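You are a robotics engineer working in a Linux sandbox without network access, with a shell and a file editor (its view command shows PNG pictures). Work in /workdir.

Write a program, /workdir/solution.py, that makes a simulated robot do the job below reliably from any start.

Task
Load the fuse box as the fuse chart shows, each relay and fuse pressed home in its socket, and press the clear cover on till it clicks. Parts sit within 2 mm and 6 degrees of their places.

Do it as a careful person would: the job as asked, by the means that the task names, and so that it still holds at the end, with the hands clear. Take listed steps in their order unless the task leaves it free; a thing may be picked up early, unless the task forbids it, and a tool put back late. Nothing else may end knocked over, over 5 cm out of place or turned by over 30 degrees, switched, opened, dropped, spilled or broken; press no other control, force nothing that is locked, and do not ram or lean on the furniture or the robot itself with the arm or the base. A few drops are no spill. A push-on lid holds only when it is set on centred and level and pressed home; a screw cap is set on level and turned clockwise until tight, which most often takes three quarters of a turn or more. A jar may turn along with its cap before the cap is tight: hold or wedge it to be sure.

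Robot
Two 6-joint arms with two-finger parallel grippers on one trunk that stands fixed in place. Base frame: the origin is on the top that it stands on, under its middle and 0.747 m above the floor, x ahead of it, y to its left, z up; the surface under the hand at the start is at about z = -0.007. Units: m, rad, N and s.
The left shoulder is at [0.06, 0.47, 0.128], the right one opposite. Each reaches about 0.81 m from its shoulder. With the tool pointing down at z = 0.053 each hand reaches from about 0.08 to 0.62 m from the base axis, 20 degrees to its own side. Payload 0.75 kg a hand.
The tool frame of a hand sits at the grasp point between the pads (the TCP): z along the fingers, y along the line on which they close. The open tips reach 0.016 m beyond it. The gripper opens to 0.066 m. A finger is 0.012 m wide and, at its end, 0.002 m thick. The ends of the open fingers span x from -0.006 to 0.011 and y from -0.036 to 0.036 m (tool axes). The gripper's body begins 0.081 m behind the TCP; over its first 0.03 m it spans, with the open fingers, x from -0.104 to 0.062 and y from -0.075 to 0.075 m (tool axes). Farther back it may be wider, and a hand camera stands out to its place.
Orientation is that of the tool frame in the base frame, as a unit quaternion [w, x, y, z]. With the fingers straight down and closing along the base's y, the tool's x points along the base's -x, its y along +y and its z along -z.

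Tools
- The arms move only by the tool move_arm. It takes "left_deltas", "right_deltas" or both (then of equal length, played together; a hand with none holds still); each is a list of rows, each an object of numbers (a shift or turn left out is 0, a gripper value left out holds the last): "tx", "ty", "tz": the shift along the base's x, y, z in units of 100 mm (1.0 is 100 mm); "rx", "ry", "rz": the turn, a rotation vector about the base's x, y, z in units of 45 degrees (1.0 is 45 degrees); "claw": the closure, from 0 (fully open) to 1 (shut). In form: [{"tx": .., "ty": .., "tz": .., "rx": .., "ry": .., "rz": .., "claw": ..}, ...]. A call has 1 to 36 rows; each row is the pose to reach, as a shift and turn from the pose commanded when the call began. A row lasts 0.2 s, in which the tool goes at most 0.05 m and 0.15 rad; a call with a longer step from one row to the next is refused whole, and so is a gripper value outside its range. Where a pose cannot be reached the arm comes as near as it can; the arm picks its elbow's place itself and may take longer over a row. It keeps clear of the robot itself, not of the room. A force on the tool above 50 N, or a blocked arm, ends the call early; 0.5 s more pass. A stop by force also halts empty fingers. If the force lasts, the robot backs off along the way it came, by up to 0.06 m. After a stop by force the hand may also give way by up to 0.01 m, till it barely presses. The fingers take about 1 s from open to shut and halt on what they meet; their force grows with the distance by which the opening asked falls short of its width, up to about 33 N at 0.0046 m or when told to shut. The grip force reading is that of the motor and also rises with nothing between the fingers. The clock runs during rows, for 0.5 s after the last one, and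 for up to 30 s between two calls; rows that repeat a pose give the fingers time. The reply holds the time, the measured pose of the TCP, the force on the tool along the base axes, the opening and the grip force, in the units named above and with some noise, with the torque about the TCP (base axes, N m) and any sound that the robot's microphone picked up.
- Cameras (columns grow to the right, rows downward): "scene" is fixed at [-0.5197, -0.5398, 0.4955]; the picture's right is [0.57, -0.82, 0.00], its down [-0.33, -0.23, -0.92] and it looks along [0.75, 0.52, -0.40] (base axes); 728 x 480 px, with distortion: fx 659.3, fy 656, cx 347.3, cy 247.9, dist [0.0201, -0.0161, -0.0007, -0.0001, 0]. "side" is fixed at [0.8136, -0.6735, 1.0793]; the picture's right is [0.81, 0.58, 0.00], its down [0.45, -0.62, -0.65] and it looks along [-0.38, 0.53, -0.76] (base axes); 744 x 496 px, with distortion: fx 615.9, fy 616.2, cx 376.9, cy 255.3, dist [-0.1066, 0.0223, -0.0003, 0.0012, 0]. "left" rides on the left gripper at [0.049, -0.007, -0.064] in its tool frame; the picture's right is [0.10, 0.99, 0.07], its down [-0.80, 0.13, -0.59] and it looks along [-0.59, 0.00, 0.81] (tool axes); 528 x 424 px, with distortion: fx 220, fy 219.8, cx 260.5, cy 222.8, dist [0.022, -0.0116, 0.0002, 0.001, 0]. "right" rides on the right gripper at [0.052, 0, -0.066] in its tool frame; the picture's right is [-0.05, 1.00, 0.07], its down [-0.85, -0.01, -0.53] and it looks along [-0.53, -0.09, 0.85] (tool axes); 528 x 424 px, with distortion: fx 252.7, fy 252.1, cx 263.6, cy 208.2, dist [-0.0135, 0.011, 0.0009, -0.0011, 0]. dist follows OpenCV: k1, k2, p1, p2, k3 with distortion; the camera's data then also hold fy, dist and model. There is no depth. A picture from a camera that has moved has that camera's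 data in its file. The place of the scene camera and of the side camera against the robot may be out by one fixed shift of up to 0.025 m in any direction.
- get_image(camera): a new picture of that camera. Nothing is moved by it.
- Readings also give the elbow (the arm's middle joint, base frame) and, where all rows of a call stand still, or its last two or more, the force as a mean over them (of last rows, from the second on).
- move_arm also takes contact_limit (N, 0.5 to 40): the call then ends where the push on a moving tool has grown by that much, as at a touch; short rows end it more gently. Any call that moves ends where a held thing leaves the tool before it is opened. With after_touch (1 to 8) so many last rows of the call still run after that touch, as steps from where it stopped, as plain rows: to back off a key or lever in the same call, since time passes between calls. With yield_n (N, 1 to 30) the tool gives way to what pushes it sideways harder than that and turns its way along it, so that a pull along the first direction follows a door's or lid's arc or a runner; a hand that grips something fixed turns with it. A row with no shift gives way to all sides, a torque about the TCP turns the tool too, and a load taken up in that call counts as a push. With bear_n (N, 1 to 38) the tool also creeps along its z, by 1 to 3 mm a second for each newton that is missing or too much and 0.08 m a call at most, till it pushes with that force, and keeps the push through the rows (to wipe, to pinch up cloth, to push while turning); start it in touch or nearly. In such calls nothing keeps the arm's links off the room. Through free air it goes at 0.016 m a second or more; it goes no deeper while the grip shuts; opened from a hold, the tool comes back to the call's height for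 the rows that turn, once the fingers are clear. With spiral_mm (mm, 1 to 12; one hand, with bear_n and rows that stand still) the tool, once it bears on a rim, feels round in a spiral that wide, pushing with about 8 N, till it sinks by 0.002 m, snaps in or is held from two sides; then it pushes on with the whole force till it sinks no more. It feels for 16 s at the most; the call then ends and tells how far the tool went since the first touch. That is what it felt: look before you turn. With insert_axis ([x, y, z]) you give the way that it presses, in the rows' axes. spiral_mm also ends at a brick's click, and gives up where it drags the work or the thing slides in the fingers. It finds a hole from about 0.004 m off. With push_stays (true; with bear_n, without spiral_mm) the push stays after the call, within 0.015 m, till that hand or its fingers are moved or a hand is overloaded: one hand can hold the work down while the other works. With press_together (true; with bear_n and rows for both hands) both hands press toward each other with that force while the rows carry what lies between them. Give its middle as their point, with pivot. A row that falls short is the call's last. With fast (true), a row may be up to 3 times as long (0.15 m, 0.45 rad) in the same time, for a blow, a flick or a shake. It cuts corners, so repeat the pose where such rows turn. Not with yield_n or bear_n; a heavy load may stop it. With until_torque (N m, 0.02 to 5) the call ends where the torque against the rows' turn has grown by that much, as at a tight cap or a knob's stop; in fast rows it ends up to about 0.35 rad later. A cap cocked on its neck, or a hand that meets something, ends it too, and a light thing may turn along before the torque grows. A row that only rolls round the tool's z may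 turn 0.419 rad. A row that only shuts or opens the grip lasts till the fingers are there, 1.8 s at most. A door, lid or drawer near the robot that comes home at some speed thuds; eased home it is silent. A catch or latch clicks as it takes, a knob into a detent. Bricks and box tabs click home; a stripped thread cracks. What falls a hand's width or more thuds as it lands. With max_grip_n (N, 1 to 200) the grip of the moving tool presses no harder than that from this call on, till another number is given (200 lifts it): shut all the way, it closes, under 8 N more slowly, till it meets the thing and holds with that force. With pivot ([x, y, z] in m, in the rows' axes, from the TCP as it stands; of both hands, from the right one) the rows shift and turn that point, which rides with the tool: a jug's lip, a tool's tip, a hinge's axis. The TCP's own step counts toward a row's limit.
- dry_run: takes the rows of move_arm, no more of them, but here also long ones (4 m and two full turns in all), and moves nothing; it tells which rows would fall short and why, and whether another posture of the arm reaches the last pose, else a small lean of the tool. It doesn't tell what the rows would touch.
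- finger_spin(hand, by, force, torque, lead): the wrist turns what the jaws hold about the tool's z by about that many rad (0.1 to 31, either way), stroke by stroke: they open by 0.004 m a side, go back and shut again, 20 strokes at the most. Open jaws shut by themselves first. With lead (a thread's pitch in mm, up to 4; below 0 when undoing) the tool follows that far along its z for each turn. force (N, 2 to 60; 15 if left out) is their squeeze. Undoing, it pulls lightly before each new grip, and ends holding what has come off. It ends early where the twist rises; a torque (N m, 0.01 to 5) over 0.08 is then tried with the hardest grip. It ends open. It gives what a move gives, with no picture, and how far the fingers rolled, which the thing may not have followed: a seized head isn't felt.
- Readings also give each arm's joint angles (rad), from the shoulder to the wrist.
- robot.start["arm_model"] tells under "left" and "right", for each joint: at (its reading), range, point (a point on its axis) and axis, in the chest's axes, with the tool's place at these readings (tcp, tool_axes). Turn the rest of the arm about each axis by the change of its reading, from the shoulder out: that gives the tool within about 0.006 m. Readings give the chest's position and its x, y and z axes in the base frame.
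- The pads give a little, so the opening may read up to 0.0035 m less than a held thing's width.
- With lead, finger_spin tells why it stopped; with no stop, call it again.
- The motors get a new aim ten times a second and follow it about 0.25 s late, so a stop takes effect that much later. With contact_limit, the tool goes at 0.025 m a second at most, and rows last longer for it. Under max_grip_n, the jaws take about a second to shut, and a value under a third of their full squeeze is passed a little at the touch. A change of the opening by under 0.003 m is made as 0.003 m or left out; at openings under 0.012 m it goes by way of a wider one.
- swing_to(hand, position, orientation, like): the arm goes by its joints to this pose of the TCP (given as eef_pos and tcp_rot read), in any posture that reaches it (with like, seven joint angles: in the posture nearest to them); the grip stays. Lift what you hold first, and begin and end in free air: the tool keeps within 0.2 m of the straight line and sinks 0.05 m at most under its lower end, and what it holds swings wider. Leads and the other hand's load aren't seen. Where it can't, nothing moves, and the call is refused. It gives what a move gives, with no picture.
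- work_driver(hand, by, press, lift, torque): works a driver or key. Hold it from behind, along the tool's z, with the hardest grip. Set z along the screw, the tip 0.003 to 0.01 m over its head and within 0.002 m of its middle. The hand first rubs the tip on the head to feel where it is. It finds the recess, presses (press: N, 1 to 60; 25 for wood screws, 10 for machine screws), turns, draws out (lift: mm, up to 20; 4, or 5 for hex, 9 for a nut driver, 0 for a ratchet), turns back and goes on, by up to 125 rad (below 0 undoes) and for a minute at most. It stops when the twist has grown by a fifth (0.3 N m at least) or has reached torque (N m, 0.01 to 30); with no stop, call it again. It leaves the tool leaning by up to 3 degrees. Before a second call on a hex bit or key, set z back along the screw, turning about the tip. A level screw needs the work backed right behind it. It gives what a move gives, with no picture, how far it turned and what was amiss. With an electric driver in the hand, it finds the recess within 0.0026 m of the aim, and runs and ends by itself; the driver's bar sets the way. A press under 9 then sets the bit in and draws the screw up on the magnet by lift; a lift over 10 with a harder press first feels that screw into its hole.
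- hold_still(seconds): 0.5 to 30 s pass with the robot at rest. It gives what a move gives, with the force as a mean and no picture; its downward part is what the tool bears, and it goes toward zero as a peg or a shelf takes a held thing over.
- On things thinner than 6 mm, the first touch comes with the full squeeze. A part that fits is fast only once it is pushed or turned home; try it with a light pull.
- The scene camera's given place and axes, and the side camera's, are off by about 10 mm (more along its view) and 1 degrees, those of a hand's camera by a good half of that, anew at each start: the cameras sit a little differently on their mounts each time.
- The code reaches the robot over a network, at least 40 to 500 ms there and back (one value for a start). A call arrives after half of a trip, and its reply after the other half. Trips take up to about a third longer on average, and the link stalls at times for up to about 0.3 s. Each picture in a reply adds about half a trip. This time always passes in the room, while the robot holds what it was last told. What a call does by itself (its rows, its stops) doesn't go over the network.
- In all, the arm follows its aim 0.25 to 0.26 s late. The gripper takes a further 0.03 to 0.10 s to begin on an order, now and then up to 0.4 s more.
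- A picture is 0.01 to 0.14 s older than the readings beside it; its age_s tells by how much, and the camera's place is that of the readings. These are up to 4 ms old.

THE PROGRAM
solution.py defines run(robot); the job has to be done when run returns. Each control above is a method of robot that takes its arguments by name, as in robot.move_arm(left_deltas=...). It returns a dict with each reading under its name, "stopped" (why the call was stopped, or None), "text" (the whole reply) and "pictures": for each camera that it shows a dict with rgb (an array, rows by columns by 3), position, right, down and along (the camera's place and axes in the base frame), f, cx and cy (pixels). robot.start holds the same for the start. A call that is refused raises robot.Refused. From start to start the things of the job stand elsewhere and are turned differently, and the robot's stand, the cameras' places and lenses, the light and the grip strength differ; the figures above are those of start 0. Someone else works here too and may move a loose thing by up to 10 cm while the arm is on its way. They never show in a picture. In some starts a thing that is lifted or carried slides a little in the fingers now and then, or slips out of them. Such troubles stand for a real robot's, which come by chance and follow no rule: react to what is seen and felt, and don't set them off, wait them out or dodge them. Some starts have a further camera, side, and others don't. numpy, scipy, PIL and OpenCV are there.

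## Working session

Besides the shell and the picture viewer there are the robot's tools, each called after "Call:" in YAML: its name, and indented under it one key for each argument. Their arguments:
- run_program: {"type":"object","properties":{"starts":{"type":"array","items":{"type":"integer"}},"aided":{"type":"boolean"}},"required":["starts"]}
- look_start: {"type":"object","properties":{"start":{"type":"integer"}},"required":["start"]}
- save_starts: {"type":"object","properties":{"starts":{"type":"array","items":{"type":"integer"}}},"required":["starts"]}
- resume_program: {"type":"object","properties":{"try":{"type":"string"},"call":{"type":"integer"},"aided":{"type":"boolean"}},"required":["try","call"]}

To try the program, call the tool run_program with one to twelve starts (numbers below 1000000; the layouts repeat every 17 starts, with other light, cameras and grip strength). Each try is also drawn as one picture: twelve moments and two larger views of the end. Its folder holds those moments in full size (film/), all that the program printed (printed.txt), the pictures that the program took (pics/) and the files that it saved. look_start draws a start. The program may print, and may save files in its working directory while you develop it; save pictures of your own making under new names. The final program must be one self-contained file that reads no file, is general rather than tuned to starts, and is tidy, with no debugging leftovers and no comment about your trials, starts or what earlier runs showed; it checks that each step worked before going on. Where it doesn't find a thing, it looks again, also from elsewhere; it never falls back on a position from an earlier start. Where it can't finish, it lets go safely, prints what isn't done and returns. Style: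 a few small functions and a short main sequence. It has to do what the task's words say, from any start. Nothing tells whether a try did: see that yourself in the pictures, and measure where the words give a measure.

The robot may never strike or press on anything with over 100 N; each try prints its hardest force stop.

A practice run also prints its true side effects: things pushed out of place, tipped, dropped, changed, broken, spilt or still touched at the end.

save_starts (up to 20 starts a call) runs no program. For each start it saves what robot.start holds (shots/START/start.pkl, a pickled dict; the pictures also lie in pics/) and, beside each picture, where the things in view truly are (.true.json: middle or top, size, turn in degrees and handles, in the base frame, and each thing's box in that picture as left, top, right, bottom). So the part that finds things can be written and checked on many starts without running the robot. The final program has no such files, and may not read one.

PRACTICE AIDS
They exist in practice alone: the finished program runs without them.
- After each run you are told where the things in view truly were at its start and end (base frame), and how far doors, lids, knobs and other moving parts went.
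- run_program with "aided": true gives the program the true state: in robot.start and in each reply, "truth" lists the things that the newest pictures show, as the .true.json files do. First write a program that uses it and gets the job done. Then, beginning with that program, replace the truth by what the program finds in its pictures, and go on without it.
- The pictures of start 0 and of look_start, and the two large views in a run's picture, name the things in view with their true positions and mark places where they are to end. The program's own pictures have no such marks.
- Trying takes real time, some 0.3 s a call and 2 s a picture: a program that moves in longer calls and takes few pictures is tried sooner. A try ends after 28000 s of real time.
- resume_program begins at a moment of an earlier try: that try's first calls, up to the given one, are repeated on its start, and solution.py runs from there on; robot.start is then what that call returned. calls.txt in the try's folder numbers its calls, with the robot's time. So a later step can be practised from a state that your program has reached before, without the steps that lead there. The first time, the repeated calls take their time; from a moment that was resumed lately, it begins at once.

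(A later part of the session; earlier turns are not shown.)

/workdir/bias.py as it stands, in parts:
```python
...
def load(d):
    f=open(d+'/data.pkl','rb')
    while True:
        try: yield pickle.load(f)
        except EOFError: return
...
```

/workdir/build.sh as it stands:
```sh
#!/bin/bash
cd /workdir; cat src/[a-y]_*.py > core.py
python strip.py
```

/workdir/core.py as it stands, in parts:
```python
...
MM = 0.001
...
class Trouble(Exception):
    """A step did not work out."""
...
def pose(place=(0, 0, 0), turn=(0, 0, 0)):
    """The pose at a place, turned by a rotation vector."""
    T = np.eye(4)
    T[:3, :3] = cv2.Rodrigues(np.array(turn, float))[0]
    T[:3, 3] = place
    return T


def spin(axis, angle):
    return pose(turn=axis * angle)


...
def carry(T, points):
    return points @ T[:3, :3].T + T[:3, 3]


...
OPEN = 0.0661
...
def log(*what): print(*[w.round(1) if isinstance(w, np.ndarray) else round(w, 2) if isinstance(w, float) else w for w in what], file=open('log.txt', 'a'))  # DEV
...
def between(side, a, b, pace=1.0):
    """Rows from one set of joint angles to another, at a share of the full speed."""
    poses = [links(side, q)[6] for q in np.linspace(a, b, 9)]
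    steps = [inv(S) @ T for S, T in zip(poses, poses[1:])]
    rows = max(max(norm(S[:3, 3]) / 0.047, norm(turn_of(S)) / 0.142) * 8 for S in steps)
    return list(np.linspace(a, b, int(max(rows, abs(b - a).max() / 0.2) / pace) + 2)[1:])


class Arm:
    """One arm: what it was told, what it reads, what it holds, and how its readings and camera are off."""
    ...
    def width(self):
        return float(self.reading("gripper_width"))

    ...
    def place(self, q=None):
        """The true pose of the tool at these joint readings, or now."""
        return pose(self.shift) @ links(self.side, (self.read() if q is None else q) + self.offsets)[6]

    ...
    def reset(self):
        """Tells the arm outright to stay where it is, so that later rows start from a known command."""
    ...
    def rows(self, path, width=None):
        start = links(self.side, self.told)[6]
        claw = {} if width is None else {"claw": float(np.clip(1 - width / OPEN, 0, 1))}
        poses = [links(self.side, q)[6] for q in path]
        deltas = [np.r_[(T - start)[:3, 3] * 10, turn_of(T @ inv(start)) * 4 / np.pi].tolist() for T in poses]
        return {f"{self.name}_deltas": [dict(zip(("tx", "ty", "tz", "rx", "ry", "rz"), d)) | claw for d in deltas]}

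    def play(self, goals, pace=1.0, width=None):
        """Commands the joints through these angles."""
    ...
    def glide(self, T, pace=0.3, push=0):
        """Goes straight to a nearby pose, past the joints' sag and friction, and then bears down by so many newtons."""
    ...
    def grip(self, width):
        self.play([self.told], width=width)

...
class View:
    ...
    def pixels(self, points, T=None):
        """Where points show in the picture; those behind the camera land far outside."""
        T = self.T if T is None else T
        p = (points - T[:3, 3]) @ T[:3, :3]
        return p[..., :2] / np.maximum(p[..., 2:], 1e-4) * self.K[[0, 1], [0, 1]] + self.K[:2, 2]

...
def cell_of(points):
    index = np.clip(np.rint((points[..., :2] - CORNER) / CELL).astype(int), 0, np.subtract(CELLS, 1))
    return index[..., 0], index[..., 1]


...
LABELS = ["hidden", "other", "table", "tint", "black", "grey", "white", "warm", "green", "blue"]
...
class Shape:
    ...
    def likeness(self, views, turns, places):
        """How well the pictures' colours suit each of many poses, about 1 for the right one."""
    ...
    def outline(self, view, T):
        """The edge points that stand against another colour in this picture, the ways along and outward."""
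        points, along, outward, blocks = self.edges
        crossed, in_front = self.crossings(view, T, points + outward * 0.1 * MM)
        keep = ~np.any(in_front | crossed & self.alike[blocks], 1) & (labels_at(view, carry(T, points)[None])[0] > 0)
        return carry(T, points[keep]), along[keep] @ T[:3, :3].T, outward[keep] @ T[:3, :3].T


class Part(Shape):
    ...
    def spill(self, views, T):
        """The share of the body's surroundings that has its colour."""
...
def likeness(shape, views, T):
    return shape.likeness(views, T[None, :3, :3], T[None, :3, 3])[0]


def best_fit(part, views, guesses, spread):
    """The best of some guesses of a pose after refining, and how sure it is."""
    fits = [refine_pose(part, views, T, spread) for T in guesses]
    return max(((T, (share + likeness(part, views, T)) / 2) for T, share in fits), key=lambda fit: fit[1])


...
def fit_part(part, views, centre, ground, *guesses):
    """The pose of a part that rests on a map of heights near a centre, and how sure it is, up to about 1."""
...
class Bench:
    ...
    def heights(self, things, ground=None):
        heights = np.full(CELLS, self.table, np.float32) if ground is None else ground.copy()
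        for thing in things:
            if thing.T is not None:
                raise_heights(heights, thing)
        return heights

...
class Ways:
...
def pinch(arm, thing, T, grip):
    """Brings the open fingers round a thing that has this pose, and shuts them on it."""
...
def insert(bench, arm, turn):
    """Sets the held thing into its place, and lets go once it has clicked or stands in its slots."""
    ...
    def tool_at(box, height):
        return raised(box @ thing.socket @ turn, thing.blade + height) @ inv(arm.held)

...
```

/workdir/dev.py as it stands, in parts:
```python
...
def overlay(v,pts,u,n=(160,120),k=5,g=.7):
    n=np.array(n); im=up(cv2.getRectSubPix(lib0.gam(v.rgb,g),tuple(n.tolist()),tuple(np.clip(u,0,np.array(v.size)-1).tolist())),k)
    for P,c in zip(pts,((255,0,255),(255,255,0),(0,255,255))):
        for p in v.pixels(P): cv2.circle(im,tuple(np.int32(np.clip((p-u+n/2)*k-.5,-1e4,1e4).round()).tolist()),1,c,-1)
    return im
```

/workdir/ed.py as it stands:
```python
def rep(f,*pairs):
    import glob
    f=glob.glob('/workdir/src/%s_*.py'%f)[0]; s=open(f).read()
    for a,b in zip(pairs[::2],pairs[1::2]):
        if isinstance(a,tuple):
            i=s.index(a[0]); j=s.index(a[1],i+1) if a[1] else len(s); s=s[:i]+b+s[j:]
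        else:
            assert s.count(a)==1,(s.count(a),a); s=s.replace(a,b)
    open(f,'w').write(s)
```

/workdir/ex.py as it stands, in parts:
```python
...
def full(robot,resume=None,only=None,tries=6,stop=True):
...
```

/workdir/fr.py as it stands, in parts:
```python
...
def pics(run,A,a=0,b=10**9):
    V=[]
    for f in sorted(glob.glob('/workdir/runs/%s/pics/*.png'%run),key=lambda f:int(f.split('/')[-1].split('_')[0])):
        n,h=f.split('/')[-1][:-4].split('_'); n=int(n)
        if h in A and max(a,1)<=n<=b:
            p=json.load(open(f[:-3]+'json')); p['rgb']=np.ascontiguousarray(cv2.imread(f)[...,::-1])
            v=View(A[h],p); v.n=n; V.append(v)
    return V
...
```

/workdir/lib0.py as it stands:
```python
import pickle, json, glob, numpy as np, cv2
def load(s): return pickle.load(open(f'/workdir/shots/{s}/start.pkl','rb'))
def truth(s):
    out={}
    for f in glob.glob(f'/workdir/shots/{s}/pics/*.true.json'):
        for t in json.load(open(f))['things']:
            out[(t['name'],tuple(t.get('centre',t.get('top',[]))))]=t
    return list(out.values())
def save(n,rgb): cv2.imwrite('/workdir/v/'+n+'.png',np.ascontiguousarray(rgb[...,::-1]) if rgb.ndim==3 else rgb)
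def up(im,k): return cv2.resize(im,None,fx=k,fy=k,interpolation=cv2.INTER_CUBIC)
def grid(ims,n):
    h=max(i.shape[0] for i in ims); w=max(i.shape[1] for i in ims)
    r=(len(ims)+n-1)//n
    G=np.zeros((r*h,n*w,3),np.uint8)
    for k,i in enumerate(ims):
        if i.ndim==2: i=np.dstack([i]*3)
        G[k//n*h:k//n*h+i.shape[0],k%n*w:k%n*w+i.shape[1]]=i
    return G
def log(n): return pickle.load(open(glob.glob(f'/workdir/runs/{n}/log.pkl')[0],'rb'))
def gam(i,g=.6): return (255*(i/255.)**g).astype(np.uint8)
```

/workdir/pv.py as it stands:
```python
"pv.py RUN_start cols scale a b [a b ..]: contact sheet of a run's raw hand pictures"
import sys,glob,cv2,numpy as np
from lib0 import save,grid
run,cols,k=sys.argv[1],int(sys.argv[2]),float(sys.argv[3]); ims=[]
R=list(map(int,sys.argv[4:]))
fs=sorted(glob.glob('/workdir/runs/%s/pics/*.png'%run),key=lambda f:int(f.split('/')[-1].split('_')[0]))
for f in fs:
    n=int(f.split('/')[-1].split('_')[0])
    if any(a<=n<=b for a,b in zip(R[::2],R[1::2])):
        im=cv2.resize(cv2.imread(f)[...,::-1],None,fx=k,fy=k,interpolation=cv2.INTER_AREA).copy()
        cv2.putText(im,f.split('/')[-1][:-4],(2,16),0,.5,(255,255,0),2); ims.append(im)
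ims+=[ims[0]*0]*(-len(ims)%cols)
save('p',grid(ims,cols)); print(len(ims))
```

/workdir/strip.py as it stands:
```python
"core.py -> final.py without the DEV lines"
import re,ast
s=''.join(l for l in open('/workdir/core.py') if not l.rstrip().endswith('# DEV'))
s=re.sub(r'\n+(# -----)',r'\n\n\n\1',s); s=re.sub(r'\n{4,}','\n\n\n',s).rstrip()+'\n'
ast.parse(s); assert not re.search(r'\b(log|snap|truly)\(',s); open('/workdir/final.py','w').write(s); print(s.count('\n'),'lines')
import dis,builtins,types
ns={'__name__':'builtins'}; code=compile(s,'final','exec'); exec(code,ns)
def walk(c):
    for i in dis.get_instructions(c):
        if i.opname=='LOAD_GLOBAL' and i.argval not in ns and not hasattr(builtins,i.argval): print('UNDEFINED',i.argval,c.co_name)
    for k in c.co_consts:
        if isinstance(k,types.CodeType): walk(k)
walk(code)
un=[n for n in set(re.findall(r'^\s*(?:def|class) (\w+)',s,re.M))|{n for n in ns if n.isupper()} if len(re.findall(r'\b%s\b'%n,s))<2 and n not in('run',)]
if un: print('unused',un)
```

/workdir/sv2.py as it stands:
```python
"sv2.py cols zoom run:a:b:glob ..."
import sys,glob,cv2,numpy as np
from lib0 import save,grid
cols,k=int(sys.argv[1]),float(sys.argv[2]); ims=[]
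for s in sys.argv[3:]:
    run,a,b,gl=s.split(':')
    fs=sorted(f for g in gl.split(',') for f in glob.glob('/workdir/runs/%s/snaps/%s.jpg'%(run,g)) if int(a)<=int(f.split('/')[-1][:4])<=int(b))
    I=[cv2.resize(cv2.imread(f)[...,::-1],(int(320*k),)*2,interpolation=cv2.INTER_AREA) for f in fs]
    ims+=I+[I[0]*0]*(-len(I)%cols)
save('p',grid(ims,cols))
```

```bash
cd /workdir && cat > c.py <<'EOF'
import pickle,numpy as np,sys
O,N=(pickle.load(open('/tmp/reg_%s.pkl'%m,'rb')) for m in ('core_old','core'))
def bad(r): return r[6]>0.004 or abs(np.degrees(np.arccos(np.clip(r[4][2,2],-1,1)))-r[7])>12 or abs(r[4][:3,1]@r[5][:3,1])<.95
print(len(O),'bad old',sum(map(bad,O)),'new',sum(map(bad,N)),np.percentile([r[3] for r in O],[2,10,50]).round(2),np.percentile([r[3] for r in N],[2,10,50]).round(2))
for o,n in zip(O,N):
    if bad(o) or bad(n) or abs(o[3]-n[3])>.12 or n[3]<.5: print(*o[:3],'|',*['%.2f %.1f %s%s'%(r[3],r[6]*1e3,r[4][2,:3].round(1),'!'*int(bad(r))) for r in (o,n)],o[7])
EOF
python c.py; cat > a.py <<'EOF'
from fr import *
run='054_start201'; b=pickle.load(open(f'runs/{run}/first.pkl','rb')); A={a.name:a for a in b.arms}
p=b.parts[4]; ims=[]
for (a,c),centre in (((429,438),(0.073,-0.039,0.004)),((465,475),(0.085,-0.0865,0.004))):
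    V=pics(run,A,a,c); centre=np.array(centre)
    for k in (2,3,4):
        T,sure=fit_part(p,V[:k],centre,b.ground)
        print(a,k,centre,round(sure,2),carry(T,p.centre),T[2,:3],round(likeness(p,V[:k],T),2))
    G=[pose(centre,Z*y)@spin(Y,np.pi/2)@pose(-p.centre) for y in np.radians(range(0,360,10))]
    T,s=best_fit(p,V,G,(0.003,)*3+(1e-3,1e-3,.1)); print('true',s,[round(likeness(p,[v],T),2) for v in V],carry(T,p.centre))
    ims+=[overlay(v,[p.outline(v,T)[0]],v.pixels(centre),(110,110),3) for v in V]
save('p',grid(ims,4))
EOF
export OMP_NUM_THREADS=1; python a.py
```

```text
356 bad old 49 new 48 [0.48 0.73 0.85] [0.44 0.71 0.85]
031_start26 339 orange large fuse | -0.16 69.2 [-0.8 -0.6  0.3]! -0.16 63.9 [ 0.1  0.9 -0.4]! 90
031_start26 676 red small fuse | 0.59 145.5 [ 0. -0.  1.]! 0.59 145.5 [0. 0. 1.]! 90
031_start26 958 yellow small fuse | 0.76 1.0 [-0.   0.9  0.4]! 0.76 1.1 [-0.1  0.9  0.5]! 90
031_start26 1051 red small fuse | 0.55 310.1 [ 0. -0.  1.]! 0.57 310.2 [ 0. -0.  1.]! 0
031_start27 563 green large fuse | 0.86 3.0 [0. 1. 0.] 0.43 6.6 [ 0.1  0.9 -0.3]! 90
031_start27 647 red small fuse | 0.85 75.5 [ 0.  1. -0.]! 0.86 75.5 [-0.  1. -0.]! 90
031_start27 659 red small fuse | 0.87 4.5 [-0.  1.  0.]! 0.86 4.5 [-0.  1. -0.]! 90
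031_start27 663 red small fuse | 0.88 4.5 [-0.  1.  0.]! 0.88 4.5 [-0.  1.  0.]! 90
031_start27 934 red small fuse | 0.87 115.8 [ 0.  1. -0.]! 0.85 115.8 [-0.  1. -0.]! 0
031_start28 591 red small fuse | 0.90 52.8 [0. 1. 0.]! 0.87 52.8 [0. 1. 0.]! 90
031_start28 893 red small fuse | 0.97 228.4 [-0.  1.  0.]! 0.95 228.4 [0. 1. 0.]! 0
031_start31 742 red small fuse | 0.82 113.0 [0. 1. 0.]! 0.83 113.0 [0. 1. 0.]! 90
031_start31 750 tan small fuse | 0.03 84.5 [-0.9  0.3 -0.3]! 0.05 84.5 [-0.9  0.3 -0.2]! 90
031_start31 1022 red small fuse | -0.20 113.9 [-1.  -0.1  0.2]! -0.12 113.0 [-1.  -0.2 -0.2]! 90
031_start31 1311 red small fuse | 0.79 113.2 [ 0.  1. -0.]! 0.51 119.7 [-0.1  0.8  0.5]! 90
031_start31 1326 red small fuse | 0.83 113.3 [0. 1. 0.]! 0.82 113.3 [0. 1. 0.]! 90
031_start31 1370 red small fuse | 0.83 124.6 [0. 1. 0.]! 0.83 124.6 [0. 1. 0.]! 90
031_start32 381 yellow large fuse | -0.01 70.6 [ 0.2 -0.4 -0.9]! -0.02 63.2 [-1.   0.3  0. ]! 90
031_start32 626 red small fuse | 0.85 154.9 [-0.  1.  0.]! 0.85 154.9 [-0.  1.  0.]! 0
031_start32 880 red small fuse | 0.89 154.2 [-0.  1.  0.]! 0.90 154.2 [-0.  1.  0.]! 0
031_start33 639 red small fuse | 0.81 125.9 [-0.  1. -0.]! 0.81 125.9 [-0.  1.  0.]! 90
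031_start33 643 tan small fuse | 0.73 1.4 [-0.1  0.9  0.3]! 0.75 1.3 [ 0.  1. -0.]! 90
031_start33 898 red small fuse | 0.81 200.4 [ 0.  1. -0.]! 0.83 200.5 [-0.  1.  0.]! 1
043_start37 553 green large fuse | 0.82 4.1 [-0.  1.  0.]! 0.82 4.2 [ 0.  1. -0.]! 90
043_start37 648 red small fuse | 0.78 199.1 [-0.  1.  0.]! 0.79 199.1 [-0.  1.  0.]! 90
043_start37 666 red small fuse | 0.80 198.9 [0. 1. 0.]! 0.80 198.9 [-0.  1.  0.]! 90
043_start46 417 yellow large fuse | 0.49 2.4 [-0.   1.   0.2]! 0.59 1.9 [-0.   0.8  0.6] 53
043_start46 493 green large fuse | 0.35 2.6 [-0.   0.7  0.7]! 0.54 2.2 [ 0.  -0.3  1. ] 17
043_start46 571 red small fuse | 0.92 91.6 [0. 1. 0.]! 0.93 91.6 [-0.  1.  0.]! 90
043_start46 589 red small fuse | 0.93 91.3 [0. 1. 0.]! 0.94 91.3 [-0.  1.  0.]! 90
043_start46 705 green small fuse | 0.68 2.1 [-0.   0.9  0.3]! 0.80 0.9 [-0.  1.  0.]! 90
043_start46 874 blue small fuse | 0.77 1.0 [0. 1. 0.] 0.70 1.9 [-0.   1.   0.2]! 90
043_start46 1140 red small fuse | 0.75 2.8 [0.  1.  0.3]! 0.85 1.4 [ 0.  1. -0.] 90
043_start48 663 red small fuse | 0.90 113.6 [-0.  1.  0.]! 0.88 113.6 [-0.  1.  0.]! 90
043_start48 974 red small fuse | 0.88 327.9 [-0.  1.  0.]! 0.88 327.9 [0. 1. 0.]! 0
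043_start48 1012 red small fuse | 0.90 154.5 [-0.  1.  0.]! 0.90 154.5 [-0.  1.  0.]! 0
043_start52 640 red small fuse | 0.86 137.0 [-0.  1. -0.]! 0.87 137.0 [-0.  1. -0.]! 90
043_start52 960 red small fuse | 0.88 157.4 [-0.  1.  0.]! 0.88 157.4 [-0.  1.  0.]! 0
053_start101 864 red small fuse | 0.76 126.6 [-0.  1.  0.]! 0.77 126.4 [ 0.1  1.  -0.1]! 90
053_start101 880 red small fuse | 0.77 2.2 [0.  1.  0.2]! 0.78 2.0 [0.  1.  0.2] 90
053_start101 1268 red small fuse | 0.77 206.7 [ 0.1  1.  -0.1]! 0.75 206.6 [-0.  1.  0.]! 1
053_start109 367 orange large fuse | 0.47 10.3 [0. 1. 0.]! 0.65 2.4 [0.1 0.9 0.5]! 60
053_start109 622 red small fuse | 0.87 2.6 [-0.   1.   0.2]! 0.90 2.8 [ 0.  1. -0.] 90
053_start109 638 red small fuse | 0.94 46.5 [ 0.  1. -0.]! 0.92 46.5 [-0.  1.  0.]! 90
053_start109 643 red small fuse | 0.89 46.4 [0. 1. 0.]! 0.91 46.4 [-0.  1. -0.]! 90
053_start111 347 black power relay | 0.03 17.7 [0.3 0.7 0.7]! 0.00 24.9 [0. 0. 1.]! 90
053_start111 512 yellow large fuse | 0.89 2.6 [0.4 0.9 0. ] 0.70 2.6 [-0.  1. -0.]! 90
053_start111 797 red small fuse | 0.60 145.4 [0. 0. 1.]! 0.61 145.5 [-0. -0.  1.]! 90
053_start111 1031 tan small fuse | 0.89 0.6 [-0.  1.  0.] 0.41 6.6 [ 0.1  0.6 -0.8]! 90
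053_start111 1190 red small fuse | 0.62 311.9 [0. 0. 1.]! 0.62 311.9 [0. 0. 1.]! 0
053_start176 461 blue large fuse | -0.20 60.2 [ 0.1 -0.  -1. ]! -0.17 69.0 [-1. -0. -0.]! 90
053_start176 668 red small fuse | 0.89 171.5 [-0.  1. -0.]! 0.93 171.5 [-0.  1.  0.]! 90
053_start176 920 red small fuse | 0.89 334.5 [-0.  1.  0.]! 0.88 334.5 [-0.  1.  0.]! 0
429 2 [ 0.073 -0.039  0.004] 0.45 [ 0.0731 -0.0395  0.0045] [ 0.  0. -1.] 0.57
429 3 [ 0.073 -0.039  0.004] 0.53 [ 0.0728 -0.039   0.0056] [-1.  0. -0.] 0.63
429 4 [ 0.073 -0.039  0.004] 0.49 [ 0.0727 -0.0389  0.0055] [-1.  0. -0.] 0.61
true 0.49767267913101876 [np.float64(0.55), np.float64(0.61), np.float64(0.66), np.float64(0.54)] [ 0.0728 -0.039   0.0047]
465 2 [ 0.085  -0.0865  0.004 ] 0.47 [ 0.0848 -0.0865  0.0038] [-1.     -0.     -0.0001] 0.45
465 3 [ 0.085  -0.0865  0.004 ] 0.52 [ 0.0849 -0.0865  0.004 ] [-1. -0. -0.] 0.52
465 4 [ 0.085  -0.0865  0.004 ] 0.52 [ 0.0849 -0.0866  0.0043] [-1. -0. -0.] 0.52
true 0.5207675162543839 [np.float64(0.57), np.float64(0.34), np.float64(0.65), np.float64(0.53)] [ 0.0849 -0.0865  0.0043]
```

View /workdir/v/p.png

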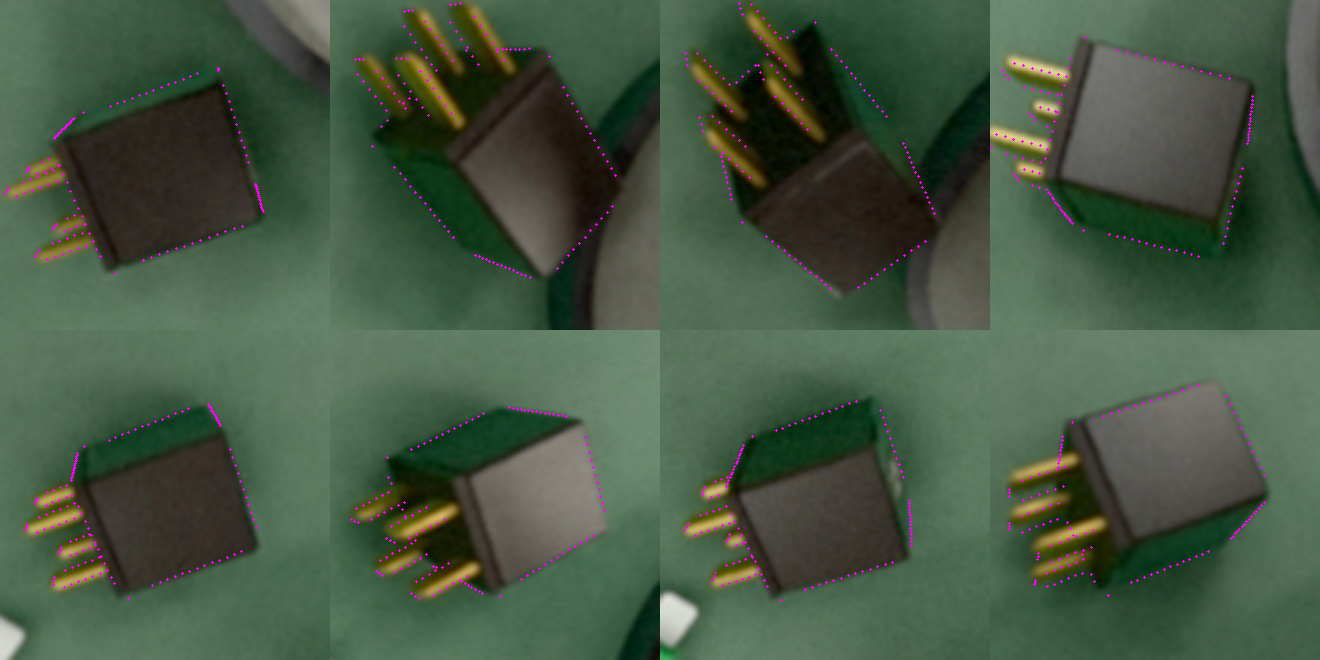

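```bash
cd /workdir && grep -l "held thing le" runs/*/printed.txt runs/*/log.txt | cut -d/ -f2 | sort -u | tr '\n' ' '; echo; grep -h -B3 "STOP.*held thing" runs/0[2-5]*/log.txt | cut -c1-150 | head -60; grep -c SLID runs/0{29,30,31,43,53}*/log.txt | sed 's/runs.//;s/.log.txt//' | tr '\n' ' '
```

```text
030_start20 031_start32 032_start35 042_start35 044_start107 053_start101 054_start201 
  rides 0.71 0.55
  rides 0.71 0.48
  rides 0.77 0.7
  STOP stopped in row 7 (right hand): the held thing left the tool; the commanded pose is now the measured one []
--
  down [ 0.6  1.1 -0.2] [-6.9 -1.8 -0.2]
  width -0.54 33.2
  hold 0.76 0.0  
  STOP stopped in row 5 (right hand): the held thing left the tool; the commanded pose is now the measured one []
--
  TROUBLE the red small fuse did not go into its place
red small fuse 990.1 call 706
  rest [130.2 -99.4  17.9]
  STOP stopped in row 21 (left hand): the held thing left the tool; the commanded pose is now the measured one []
--
  down [ 1.1 -0.7  2.8] [-1.4  2.   0.6]
  width -1.14 22.0
  hold 0.93 0.0  | true [ 1 -1  1] tilt 90/90
  STOP stopped in row 20 (right hand): the held thing left the tool; the commanded pose is now the measured one []
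--
    hone [ 5.5 -1.   2.3] [  2.7 -20.4  18.4]
  down [ 5.1 -1.3  2.3] [-0.4  1.9 -3. ]
  width -1.14 21.2
  STOP stopped in row 3 (right hand): the held thing left the tool; the commanded pose is now the measured one []
--
black power relay 323.3 call 191
dry
  rest [161.9 -89.6  27.9]
  STOP stopped in row 18 (right hand): the held thing left the tool; the commanded pose is now the measured one []
029_start21:0 029_start22:1 029_start23:5 029_start30:4 030_start18:0 030_start19:11 030_start20:14 030_start24:0 030_start25:1 030_start40:0 031_start26:1 031_start27:1 031_start28:0 031_start31:1 031_start32:1 031_start33:4 043_start37:0 043_start46:0 043_start48:1 043_start52:0 053_start101:0 053_start109:2 053_start111:0 053_start176:0 
```

```bash
cd /workdir && cat > b.py <<'EOF'
from ed import rep
rep('e',
'''        """The share of the body's surroundings that has its colour."""
        found = []
''','''        """The share of the surroundings that has the colour of a fuse's body or of a relay's blades."""
        found, label = [], LABELS.index(self.looks[1] if "fuse" in self.name else "warm")
''',
'''[None])[0] == LABELS.index(self.looks[1]))''','''[None])[0] == label)''',
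''' - part.spill(views, T) * ("fuse" in part.name)))''',''' - part.spill(views, T)))''')
rep('f',
'''for name, place in self.doubted)''','''for name, place in self.doubted[-6:])''',
'''    def whim(self):''','''    def doubt(self, thing):
        """Notes that a thing may not be what it was taken for, or where."""
        self.doubted.append((thing.name, carry(thing.T, thing.centre)))
        self.stale = True

    def whim(self):''')
rep('h',
'''            fits.append(fit_part(part, views, centre, bench.ground, part.T))
''','''            fits.append(fit_part(part, views, centre, bench.ground, part.T, *(T for T, _ in fits)))
''',
'''            if not 0.1 < fits[-1][1] < 0.65:
                break
''','''            if not 0.1 < fits[-1][1] < 0.65:
                break
            centre = carry(fits[-1][0], part.centre)
''',
'''        bench.doubted.append((part.name, centre))
        bench.stale = True
''','''        bench.doubt(part)
''',
'''    bench.stale = True
    pinch(arm, thing, now, grip)
    bench.stale = False
''','''    try:
        pinch(arm, thing, now, grip)
    except Trouble:
        bench.doubt(thing)
        raise
''',
'''    for _ in range(4):
        arm.glide(tool_at(box, 0.008), 0.4)
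''','''    for aside in (0, 0, 0.002, -0.002):
        arm.glide(tool_at(box, 0.008), 0.4)
''',
'''0.4 * MM), 0)
''','''0.4 * MM), 0) @ pose(X * aside)
''')
EOF
python b.py && ./build.sh && export OMP_NUM_THREADS=1 && python a.py && cat >> ex.py <<'EOF'

def with_drops(seed,chance=1,most=16):
    "practice: the fingers let each part go once, somewhere on its way"
    rng=np.random.default_rng(seed); done=set(); play=Arm.play
    def dropping(a,goals,pace=1.0,width=None):
        path=[q for s,t in zip([a.told,*goals],goals) for q in between(a.side,s,t,pace)]
        if a.load is None or isinstance(a.load,Cover) or id(a.load) in done or len(done)>=most or pace!=1 or len(path)<6 or rng.random()>chance*len(path)/45: return play(a,goals,pace,width)
        done.add(id(a.load)); k=rng.integers(0,min(len(path),34)); now=(path+path[-1:]*2)[:k+2]; rows=a.rows(now); w=a.width()
        for r in list(rows.values())[0][k:]: r['claw']=float(1-(w+.007)/OPEN)
        a.reply=a.robot.move_arm(**rows); a.told=now[-1]; log('  DROP',a.load.name,a.place()[:3,3]*1e3,k,len(path),a.reply['stopped']); a.reset(); a.grip(0)
        raise Trouble('dropped for practice')
    Arm.play=dropping
EOF
cat > solution.py <<'EOF'
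import sys; sys.path.insert(0,'/workdir')
from ex import *
def run(robot):
    with_drops(int(abs(robot.start['left_eef_pos'][0])*1e4),1,10); full(robot,tries=8,stop=False)
EOF
```

```text
1814 lines
429 2 [ 0.073 -0.039  0.004] 0.42 [ 0.0734 -0.0393  0.003 ] [-0.2223  0.9746  0.0274] 0.6
429 3 [ 0.073 -0.039  0.004] 0.51 [ 0.0728 -0.039   0.0056] [-1.  0. -0.] 0.63
429 4 [ 0.073 -0.039  0.004] 0.49 [ 0.0727 -0.0389  0.0055] [-1.  0. -0.] 0.61
true 0.49767267913101876 [np.float64(0.55), np.float64(0.61), np.float64(0.66), np.float64(0.54)] [ 0.0728 -0.039   0.0047]
465 2 [ 0.085  -0.0865  0.004 ] 0.43 [ 0.0848 -0.0865  0.0038] [-1.     -0.     -0.0001] 0.45
465 3 [ 0.085  -0.0865  0.004 ] 0.48 [ 0.0849 -0.0865  0.004 ] [-1. -0. -0.] 0.52
465 4 [ 0.085  -0.0865  0.004 ] 0.48 [ 0.0849 -0.0866  0.0043] [-1. -0. -0.] 0.52
true 0.5207675162543839 [np.float64(0.57), np.float64(0.34), np.float64(0.65), np.float64(0.53)] [ 0.0849 -0.0865  0.0043]
```

```bash
cd /workdir && cat > b.py <<'EOF'
from ed import rep
rep('e','''    fits = []
    for T in (*guesses, *search_pose''','''    fits, inner = [], cv2.erode(np.float32(ground), np.ones((5, 5)))
    for T in (*guesses, *search_pose''',
'''ground.min(), ground[cell_of(points)]) - 0.004)''','''ground.min(), inner[cell_of(points)]) - 0.004)''')
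rep('f','''self.heights([self.box], self.fixed), self.table)''','''self.heights([self.box, self.cover], self.fixed), self.table)''',
'''[4, 13, 22, 33, 46][:4 + self.rounds]''','''[4, 13, 22, 33, 46, 61][:4 + 2 * self.rounds]''')
EOF
python b.py && ./build.sh
```

```text
1814 lines
```

Call:
run_program:
  starts: [201,60]
  aided: true

```text
start 201: the program ran to its end; ended at 2490 s after 1783 calls; force stops 0; side effects: none; picture: runs/056_start201/film.png
truly, at the start (base frame, m): fuse box middle [0.25, -0.071, 0.013], turned -81.0 degrees; power relay middle [0.312, 0.254, 0.01], turned 155.0 degrees; micro relay middle [0.367, 0.205, -0.002], turned -28.0 degrees; power relay middle [0.131, 0.27, 0.012], turned 160.0 degrees; micro relay middle [0.236, 0.304, 0.009], turned -92.0 degrees; power relay middle [0.189, 0.355, 0.002], turned 110.0 degrees; large blade fuse middle [0.053, 0.322, -0.005], turned -137.0 degrees; large blade fuse middle [0.106, 0.17, -0.005], turned 1.0 degrees; large blade fuse middle [0.373, 0.086, -0.005], turned 70.0 degrees; large blade fuse middle [0.087, -0.007, -0.005], turned -140.0 degrees; large blade fuse middle [0.375, -0.113, -0.005], turned -170.0 degrees; small blade fuse middle [0.206, -0.569, -0.007], turned 179.0 degrees; small blade fuse middle [0.229, -0.298, 0.003], turned -68.0 degrees; small blade fuse middle [0.141, -0.074, -0.007], turned -66.0 degrees; small blade fuse middle [0.05, -0.143, -0.007], turned -142.0 degrees; small blade fuse middle [0.217, -0.387, 0.003], turned 57.0 degrees
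truly, at the end (base frame, m): fuse box middle [0.248, -0.069, 0.013], turned -82.0 degrees; power relay middle [0.294, -0.062, 0.045], turned -82.0 degrees; micro relay middle [0.288, -0.021, 0.045], turned -82.0 degrees; power relay middle [0.306, -0.144, 0.045], turned 98.0 degrees; micro relay middle [0.3, -0.103, 0.044], turned -82.0 degrees; power relay middle [0.282, 0.02, 0.045], turned -82.0 degrees; large blade fuse middle [0.236, 0.014, 0.042], turned 98.0 degrees; large blade fuse middle [0.242, -0.027, 0.041], turned -82.0 degrees; large blade fuse middle [0.248, -0.069, 0.041], turned 98.0 degrees; large blade fuse middle [0.254, -0.11, 0.041], turned -82.0 degrees; large blade fuse middle [0.26, -0.151, 0.041], turned -82.0 degrees; small blade fuse middle [0.193, 0.009, 0.034], turned -82.0 degrees; small blade fuse middle [0.198, -0.024, 0.034], turned -82.0 degrees; small blade fuse middle [0.203, -0.058, 0.034], turned -82.0 degrees; small blade fuse middle [0.268, -0.096, 0.032], turned 9.0 degrees; small blade fuse middle [0.218, -0.159, 0.034], turned 98.0 degrees
calibration rms 0.13 24
roll [-0.3 -0.2  0. ] -2.7
roll [ 0.2  0.7 -1.1] 0.2
A step failed: dropped for practice
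A step failed: dropped for practice
A step failed: dropped for practice
A step failed: dropped for practice
A step failed: dropped for practice
A step failed: dropped for practice
A step failed: dropped for practice
A step failed: dropped for practice
A step failed: the fingers did not get round the yellow small fuse
A step failed: the yellow small fuse is not where it was seen
A step failed: the yellow small fuse is not where it was seen
Not done: yellow small fuse, cover
time 2489.9

start 60: the program ran to its end; ended at 3477 s after 2030 calls; force stops 1, the hardest at 50 N; side effects: none; picture: runs/056_start60/film.png
truly, at the start (base frame, m): fuse box middle [0.368, 0.018, 0.013], turned 87.0 degrees; power relay middle [0.232, 0.227, 0.003], turned 30.0 degrees; micro relay middle [0.488, 0.223, 0.0], turned 64.0 degrees; power relay middle [0.391, 0.4, 0.006], turned 151.0 degrees; micro relay middle [0.419, 0.366, 0.009], turned -98.0 degrees; power relay middle [0.453, 0.217, 0.003], turned -178.0 degrees; large blade fuse middle [0.519, 0.094, -0.003], turned 107.0 degrees; large blade fuse middle [0.27, 0.396, 0.002], turned -16.0 degrees; large blade fuse middle [0.183, 0.031, -0.003], turned -112.0 degrees; large blade fuse middle [0.165, 0.35, -0.003], turned 26.0 degrees; large blade fuse middle [0.161, -0.021, -0.003], turned 158.0 degrees; small blade fuse middle [0.492, -0.03, -0.005], turned -118.0 degrees; small blade fuse middle [0.173, -0.122, -0.005], turned 175.0 degrees; small blade fuse middle [0.562, -0.053, -0.005], turned 94.0 degrees; small blade fuse middle [0.339, -0.412, -0.005], turned -71.0 degrees; small blade fuse middle [0.107, -0.221, 0.004], turned -42.0 degrees
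truly, at the end (base frame, m): fuse box middle [0.352, 0.049, 0.013], turned 114.0 degrees; power relay middle [0.344, -0.037, 0.042], turned 114.0 degrees; micro relay middle [0.298, 0.066, 0.041], turned -66.0 degrees; power relay middle [0.282, 0.1, 0.042], turned 114.0 degrees; micro relay middle [0.328, -0.003, 0.041], turned 114.0 degrees; power relay middle [0.313, 0.031, 0.042], turned -66.0 degrees; large blade fuse middle [0.382, -0.02, 0.039], turned 114.0 degrees; large blade fuse middle [0.367, 0.014, 0.039], turned -66.0 degrees; large blade fuse middle [0.352, 0.049, 0.039], turned 114.0 degrees; large blade fuse middle [0.336, 0.083, 0.039], turned 114.0 degrees; large blade fuse middle [0.321, 0.117, 0.039], turned 114.0 degrees; small blade fuse middle [0.418, -0.006, 0.032], turned 114.0 degrees; small blade fuse middle [0.406, 0.022, 0.032], turned 114.0 degrees; small blade fuse middle [0.393, 0.05, 0.032], turned 114.0 degrees; small blade fuse middle [0.38, 0.079, 0.032], turned 114.0 degrees; small blade fuse middle [0.368, 0.106, 0.032], turned 114.0 degrees
calibration rms 0.11 25
roll [-0.5  0.4  0.1] 3.1
roll [-0.1  0.1 -0.9] -2.3
A step failed: the black power relay is not where it was seen
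A step failed: dropped for practice
A step failed: dropped for practice
A step failed: dropped for practice
A step failed: the black power relay is no longer held as it was
A step failed: dropped for practice
A step failed: the right arm stopped: stopped in row 3 (right hand): the force on the
A step failed: dropped for practice
A step failed: dropped for practice
A step failed: dropped for practice
A step failed: dropped for practice
A step failed: dropped for practice
A step failed: dropped for practice
The fuse box is loaded and its cover is on.
time 3477.3
```

```bash
cd /workdir && grep -h "DROP" runs/056_start*/log.txt | cut -c1-90; cat lg.sh; grep -n -A70 "DROP yellow small" runs/056_start201/log.txt | grep -v "hone\|settle\|rack\|dry" | cut -c1-150 | head -50; echo; grep -B22 -A3 "STOP.*force" runs/056_start60/log.txt | cut -c1-150; awk '/^  box/ {gsub(/[][]/," "); if ($2*$2+$3*$3>64 || $5*$5>16) print last, $0} /call/ {last=$0}' runs/056_start60/log.txt
```

```text
  DROP black power relay [ 10.4 104.1 167. ] 15 25 None
  DROP black power relay [ 61.5  57.5 120. ] 9 19 None
  DROP orange large fuse [323.3  59.8 124.9] 18 20 None
  DROP yellow large fuse [163.1  93.6  91.6] 10 22 None
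  DROP blue large fuse [349.9  84.8  65.8] 4 37 None
  DROP green large fuse [130.3  -0.2 119.8] 1 19 None
  DROP tan small fuse [143.  -10.2 164.7] 7 20 None
  DROP yellow small fuse [321.2 -76.6 149.3] 19 31 None
  DROP black power relay [216.2  75.2 170.1] 22 34 None
  DROP grey micro relay [269.8 -42.1 182.8] 19 23 None
  DROP black power relay [316.4 113.7 114.5] 7 30 None
  DROP grey micro relay [272.8 -38.7 206. ] 11 15 None
  DROP black power relay [288.2  51.1 118.8] 6 16 None
  DROP orange large fuse [281.5  -1.3 165.9] 10 32 None
  DROP blue large fuse [132.1  29.4  98.5] 4 16 None
  DROP green large fuse [187.6  61.5  97.1] 5 46 None
  DROP red large fuse [176.5   0.8 140.2] 32 44 None
  DROP red small fuse [441.6 -51.   93.4] 0 9 None
#!/bin/bash
# lg.sh run_start call lines [exclude-regex]
grep -v -E "spare|hone|${4:-xxxx}" /workdir/runs/$1/log.txt | grep -A$3 -m1 "call $2\$" | sed -E 's/ +/ /g; s/\[ /[/g; s/ \]/]/g; s/\. / /g; s/\.\]/]/g' | cut -c1-130
667:  DROP yellow small fuse [321.2 -76.6 149.3] 19 31 None
668-  TROUBLE dropped for practice
669-yellow small fuse 2029.2 call 1434
670-  again
671-  box [ 1.5 -0.3  0.5] -0.94 0.66 2498
677-  spare []
678-yellow small fuse 2087.2 call 1495
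679-  again
680-  box [-2.2 -0.5  0.5] 2.07 0.65 2192
686-  spare []
687-yellow small fuse 2159.0 call 1550
688-  examine 0.43 [-0.1 -0.3 -0.4] [-100.   -0.    0.] z 40.9
689-  examine 0.42 [ 0.1 -0.1 -0.4] [-100.   -0.   -0.] z 40.86
690-  examine 0.4 [ 0.1 -0.3  0. ] [-100.    0.    0.] z 41.32
691-  grip right axis 1 cost 22.28 4.38 lean 25.0 A 4.0
694-  hover 0.35 0.14 [ 0.2 -0.1  0. ] [ 0.  -0.7 -0.6] 
697-  down [-1.2  2.6  8.1] [ 1.8  1.5 -0.7]
698-  TROUBLE the fingers did not get round the yellow small fuse
699-yellow small fuse 2199.7 call 1565
700-  again
701-  box [ 1.6 -0.2  0.4] 2.02 0.64 2640
707-  spare []
708-yellow small fuse 2262.1 call 1631
709-  examine -0.07 [-11.3  -0.5   8.1] [-98.4  17.9  -1.4] z 10.34
710-  TROUBLE the yellow small fuse is not where it was seen
711-yellow small fuse 2291.1 call 1637
712-  again
713-  box [1.9 0.  0.3] -0.95 0.66 2331
719-  spare []
720-yellow small fuse 2348.5 call 1694
721-  examine -0.23 [ 3.8 -3.4  1.3] [-99.9   4.9  -1.3] z 42.19
722-  TROUBLE the yellow small fuse is not where it was seen
723-red small fuse 2375.9 call 1699
724-  again
725-  box [ 1.8 -4.4  0.3] -0.93 0.58 1924
731-  spare []
732-red small fuse 2432.8 call 1757
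733-  examine 0.84 [ 0.2  0.  -0.6] [  0. 100.   0.] z 0.95
734-  grip right axis 0 cost 3.81 -0.23 lean 55.0 B 11.0
737-  hover 0.6 0.45 [-0.2  0.1  0.1] [ 0.  -0.1 -0.2] 

  hold 0.8 0.0  | true [ 0  2 -2] tilt 1/1
  box [0.6 0.6 0.5] 0.14 0.54 476
    hone [-1.   0.8 -1.8] [ 1.7 -1.3  2.4]
    hone [-0.4 -0.6 -1.6] [-2.9  2.4 -3.7]
    hone [ 0.4  0.3 -1.1] [ 0.5 -1.3 -4.7]
  over [-0.3 -1.1  2.9] [-0.3  0.4  0.1] | box [-1  0 -1]
  push 11 [ 0.3  0.2 -0.1] [-3.3  4.5  3.8]
  push 20 [ 0.3 -0.5 -4.2] [-1.1  1.8 14.3]
  push 28 [ 0.1 -0.6 -5.4] [ 1.4 -3.1 28.3]
  push 35 [  0.1  -0.5 -10.2] [ 3.5 -4.6 30.4]
  push 35 [  0.1  -0.5 -10.2] [ 3.5 -4.6 30.4] snap
black power relay 1260.2 call 725
  examine 0.42 [ 22.  -19.5  -7.1] [ -0. 100.  -0.] z 39.3
  examine 0.45 [21.5  5.1 -6.9] [ -2.4  95.3 -30.1] z 35.61
  examine 0.45 [21.9  5.1 -7.1] [  5.7  93.5 -35. ] z 34.79
  grip right axis 0 cost 2.43 -0.39 lean 6.45 B 11.0
    hone [-0.1  0.4  0.2] [0. 1. 2.]
  hover 0.0 0.46 [0. 0. 0.] [-0.1  0.4  0.2] hidden
    hone [ 0.5  0.1 -0. ] [1.4 1.2 2. ]
  down [ 0.5  0.1 -0. ] [1.4 1.2 2. ]
  width -1.45 32.7
  hold 1.0 0.0  | true [ 0  2 -3] tilt 2/109
  STOP stopped in row 3 (right hand): the force on the tool passed its limit at 50 N (the readings are from after the stop); the commanded pose is now
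  TROUBLE the right arm stopped: stopped in row 3 (right hand): the force on the tool passed its limit at 50 N (the readings are from after the stop);
black power relay 1295.9 call 744
  rest [257.5  78.7  10.9]
```

```bash
cd /workdir && python sv2.py 5 1 '056_start60:725:744:*' '056_start201:1550:1565:*' && ./lg.sh 056_start60 744 24 'settle|rack|dry'
```

```text
black power relay 1295.9 call 744
 rest [257.5 78.7 10.9]
 DROP black power relay [288.2 51.1 118.8] 6 16 None
 TROUBLE dropped for practice
black power relay 1302.9 call 748
 again
 box [1.1 -0.2 -0.1] -2.08 0.75 2365
black power relay 1373.4 call 805
 examine 0.6 [-0 -0.3 -0.5] [-100 0 0] z 2.87
 examine 0.61 [-0 -0.2 -0.4] [-100 -0 0] z 3.0
 examine 0.58 [-0.2 -0.1 -0.4] [-100 -0 0] z 3.01
 grip right axis 1 cost 2.52 1.12 lean 20.0 B 11.0
 hover 0.61 0.5 [0.1 -0.1 0.2] [-0.4 -0.1 -1] 
 down [0.6 0.3 -0] [0.6 1.4 3.7]
 width -1.18 33.3
 hold 0.94 0.0 | true [0 0 1] tilt 90/90
 hold 0.81 -0.25 | true [0 1 -1] tilt 15/14
 meet [269.2 1.4 169.8] 0.25 2.52 109.94
 both 0.4 [0.9 -0.4 -0.8] 0.59 [-0 -0 -0.1] | true [-1 1 0] tilt 15/15
 down [0.8 0.6 0.4] [1.6 -1.5 3.1]
 width -1.25 33.3
 taken 0.4 [0.7 1.1 1.9] 1.85
 hold 0.82 0.0 | true [-1 1 -2] tilt 1/0
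 box [0.1 -0.4 1.6] -0.15 0.59 216
 hold 0.85 0.0 | true [-1 1 -2] tilt 1/1
```

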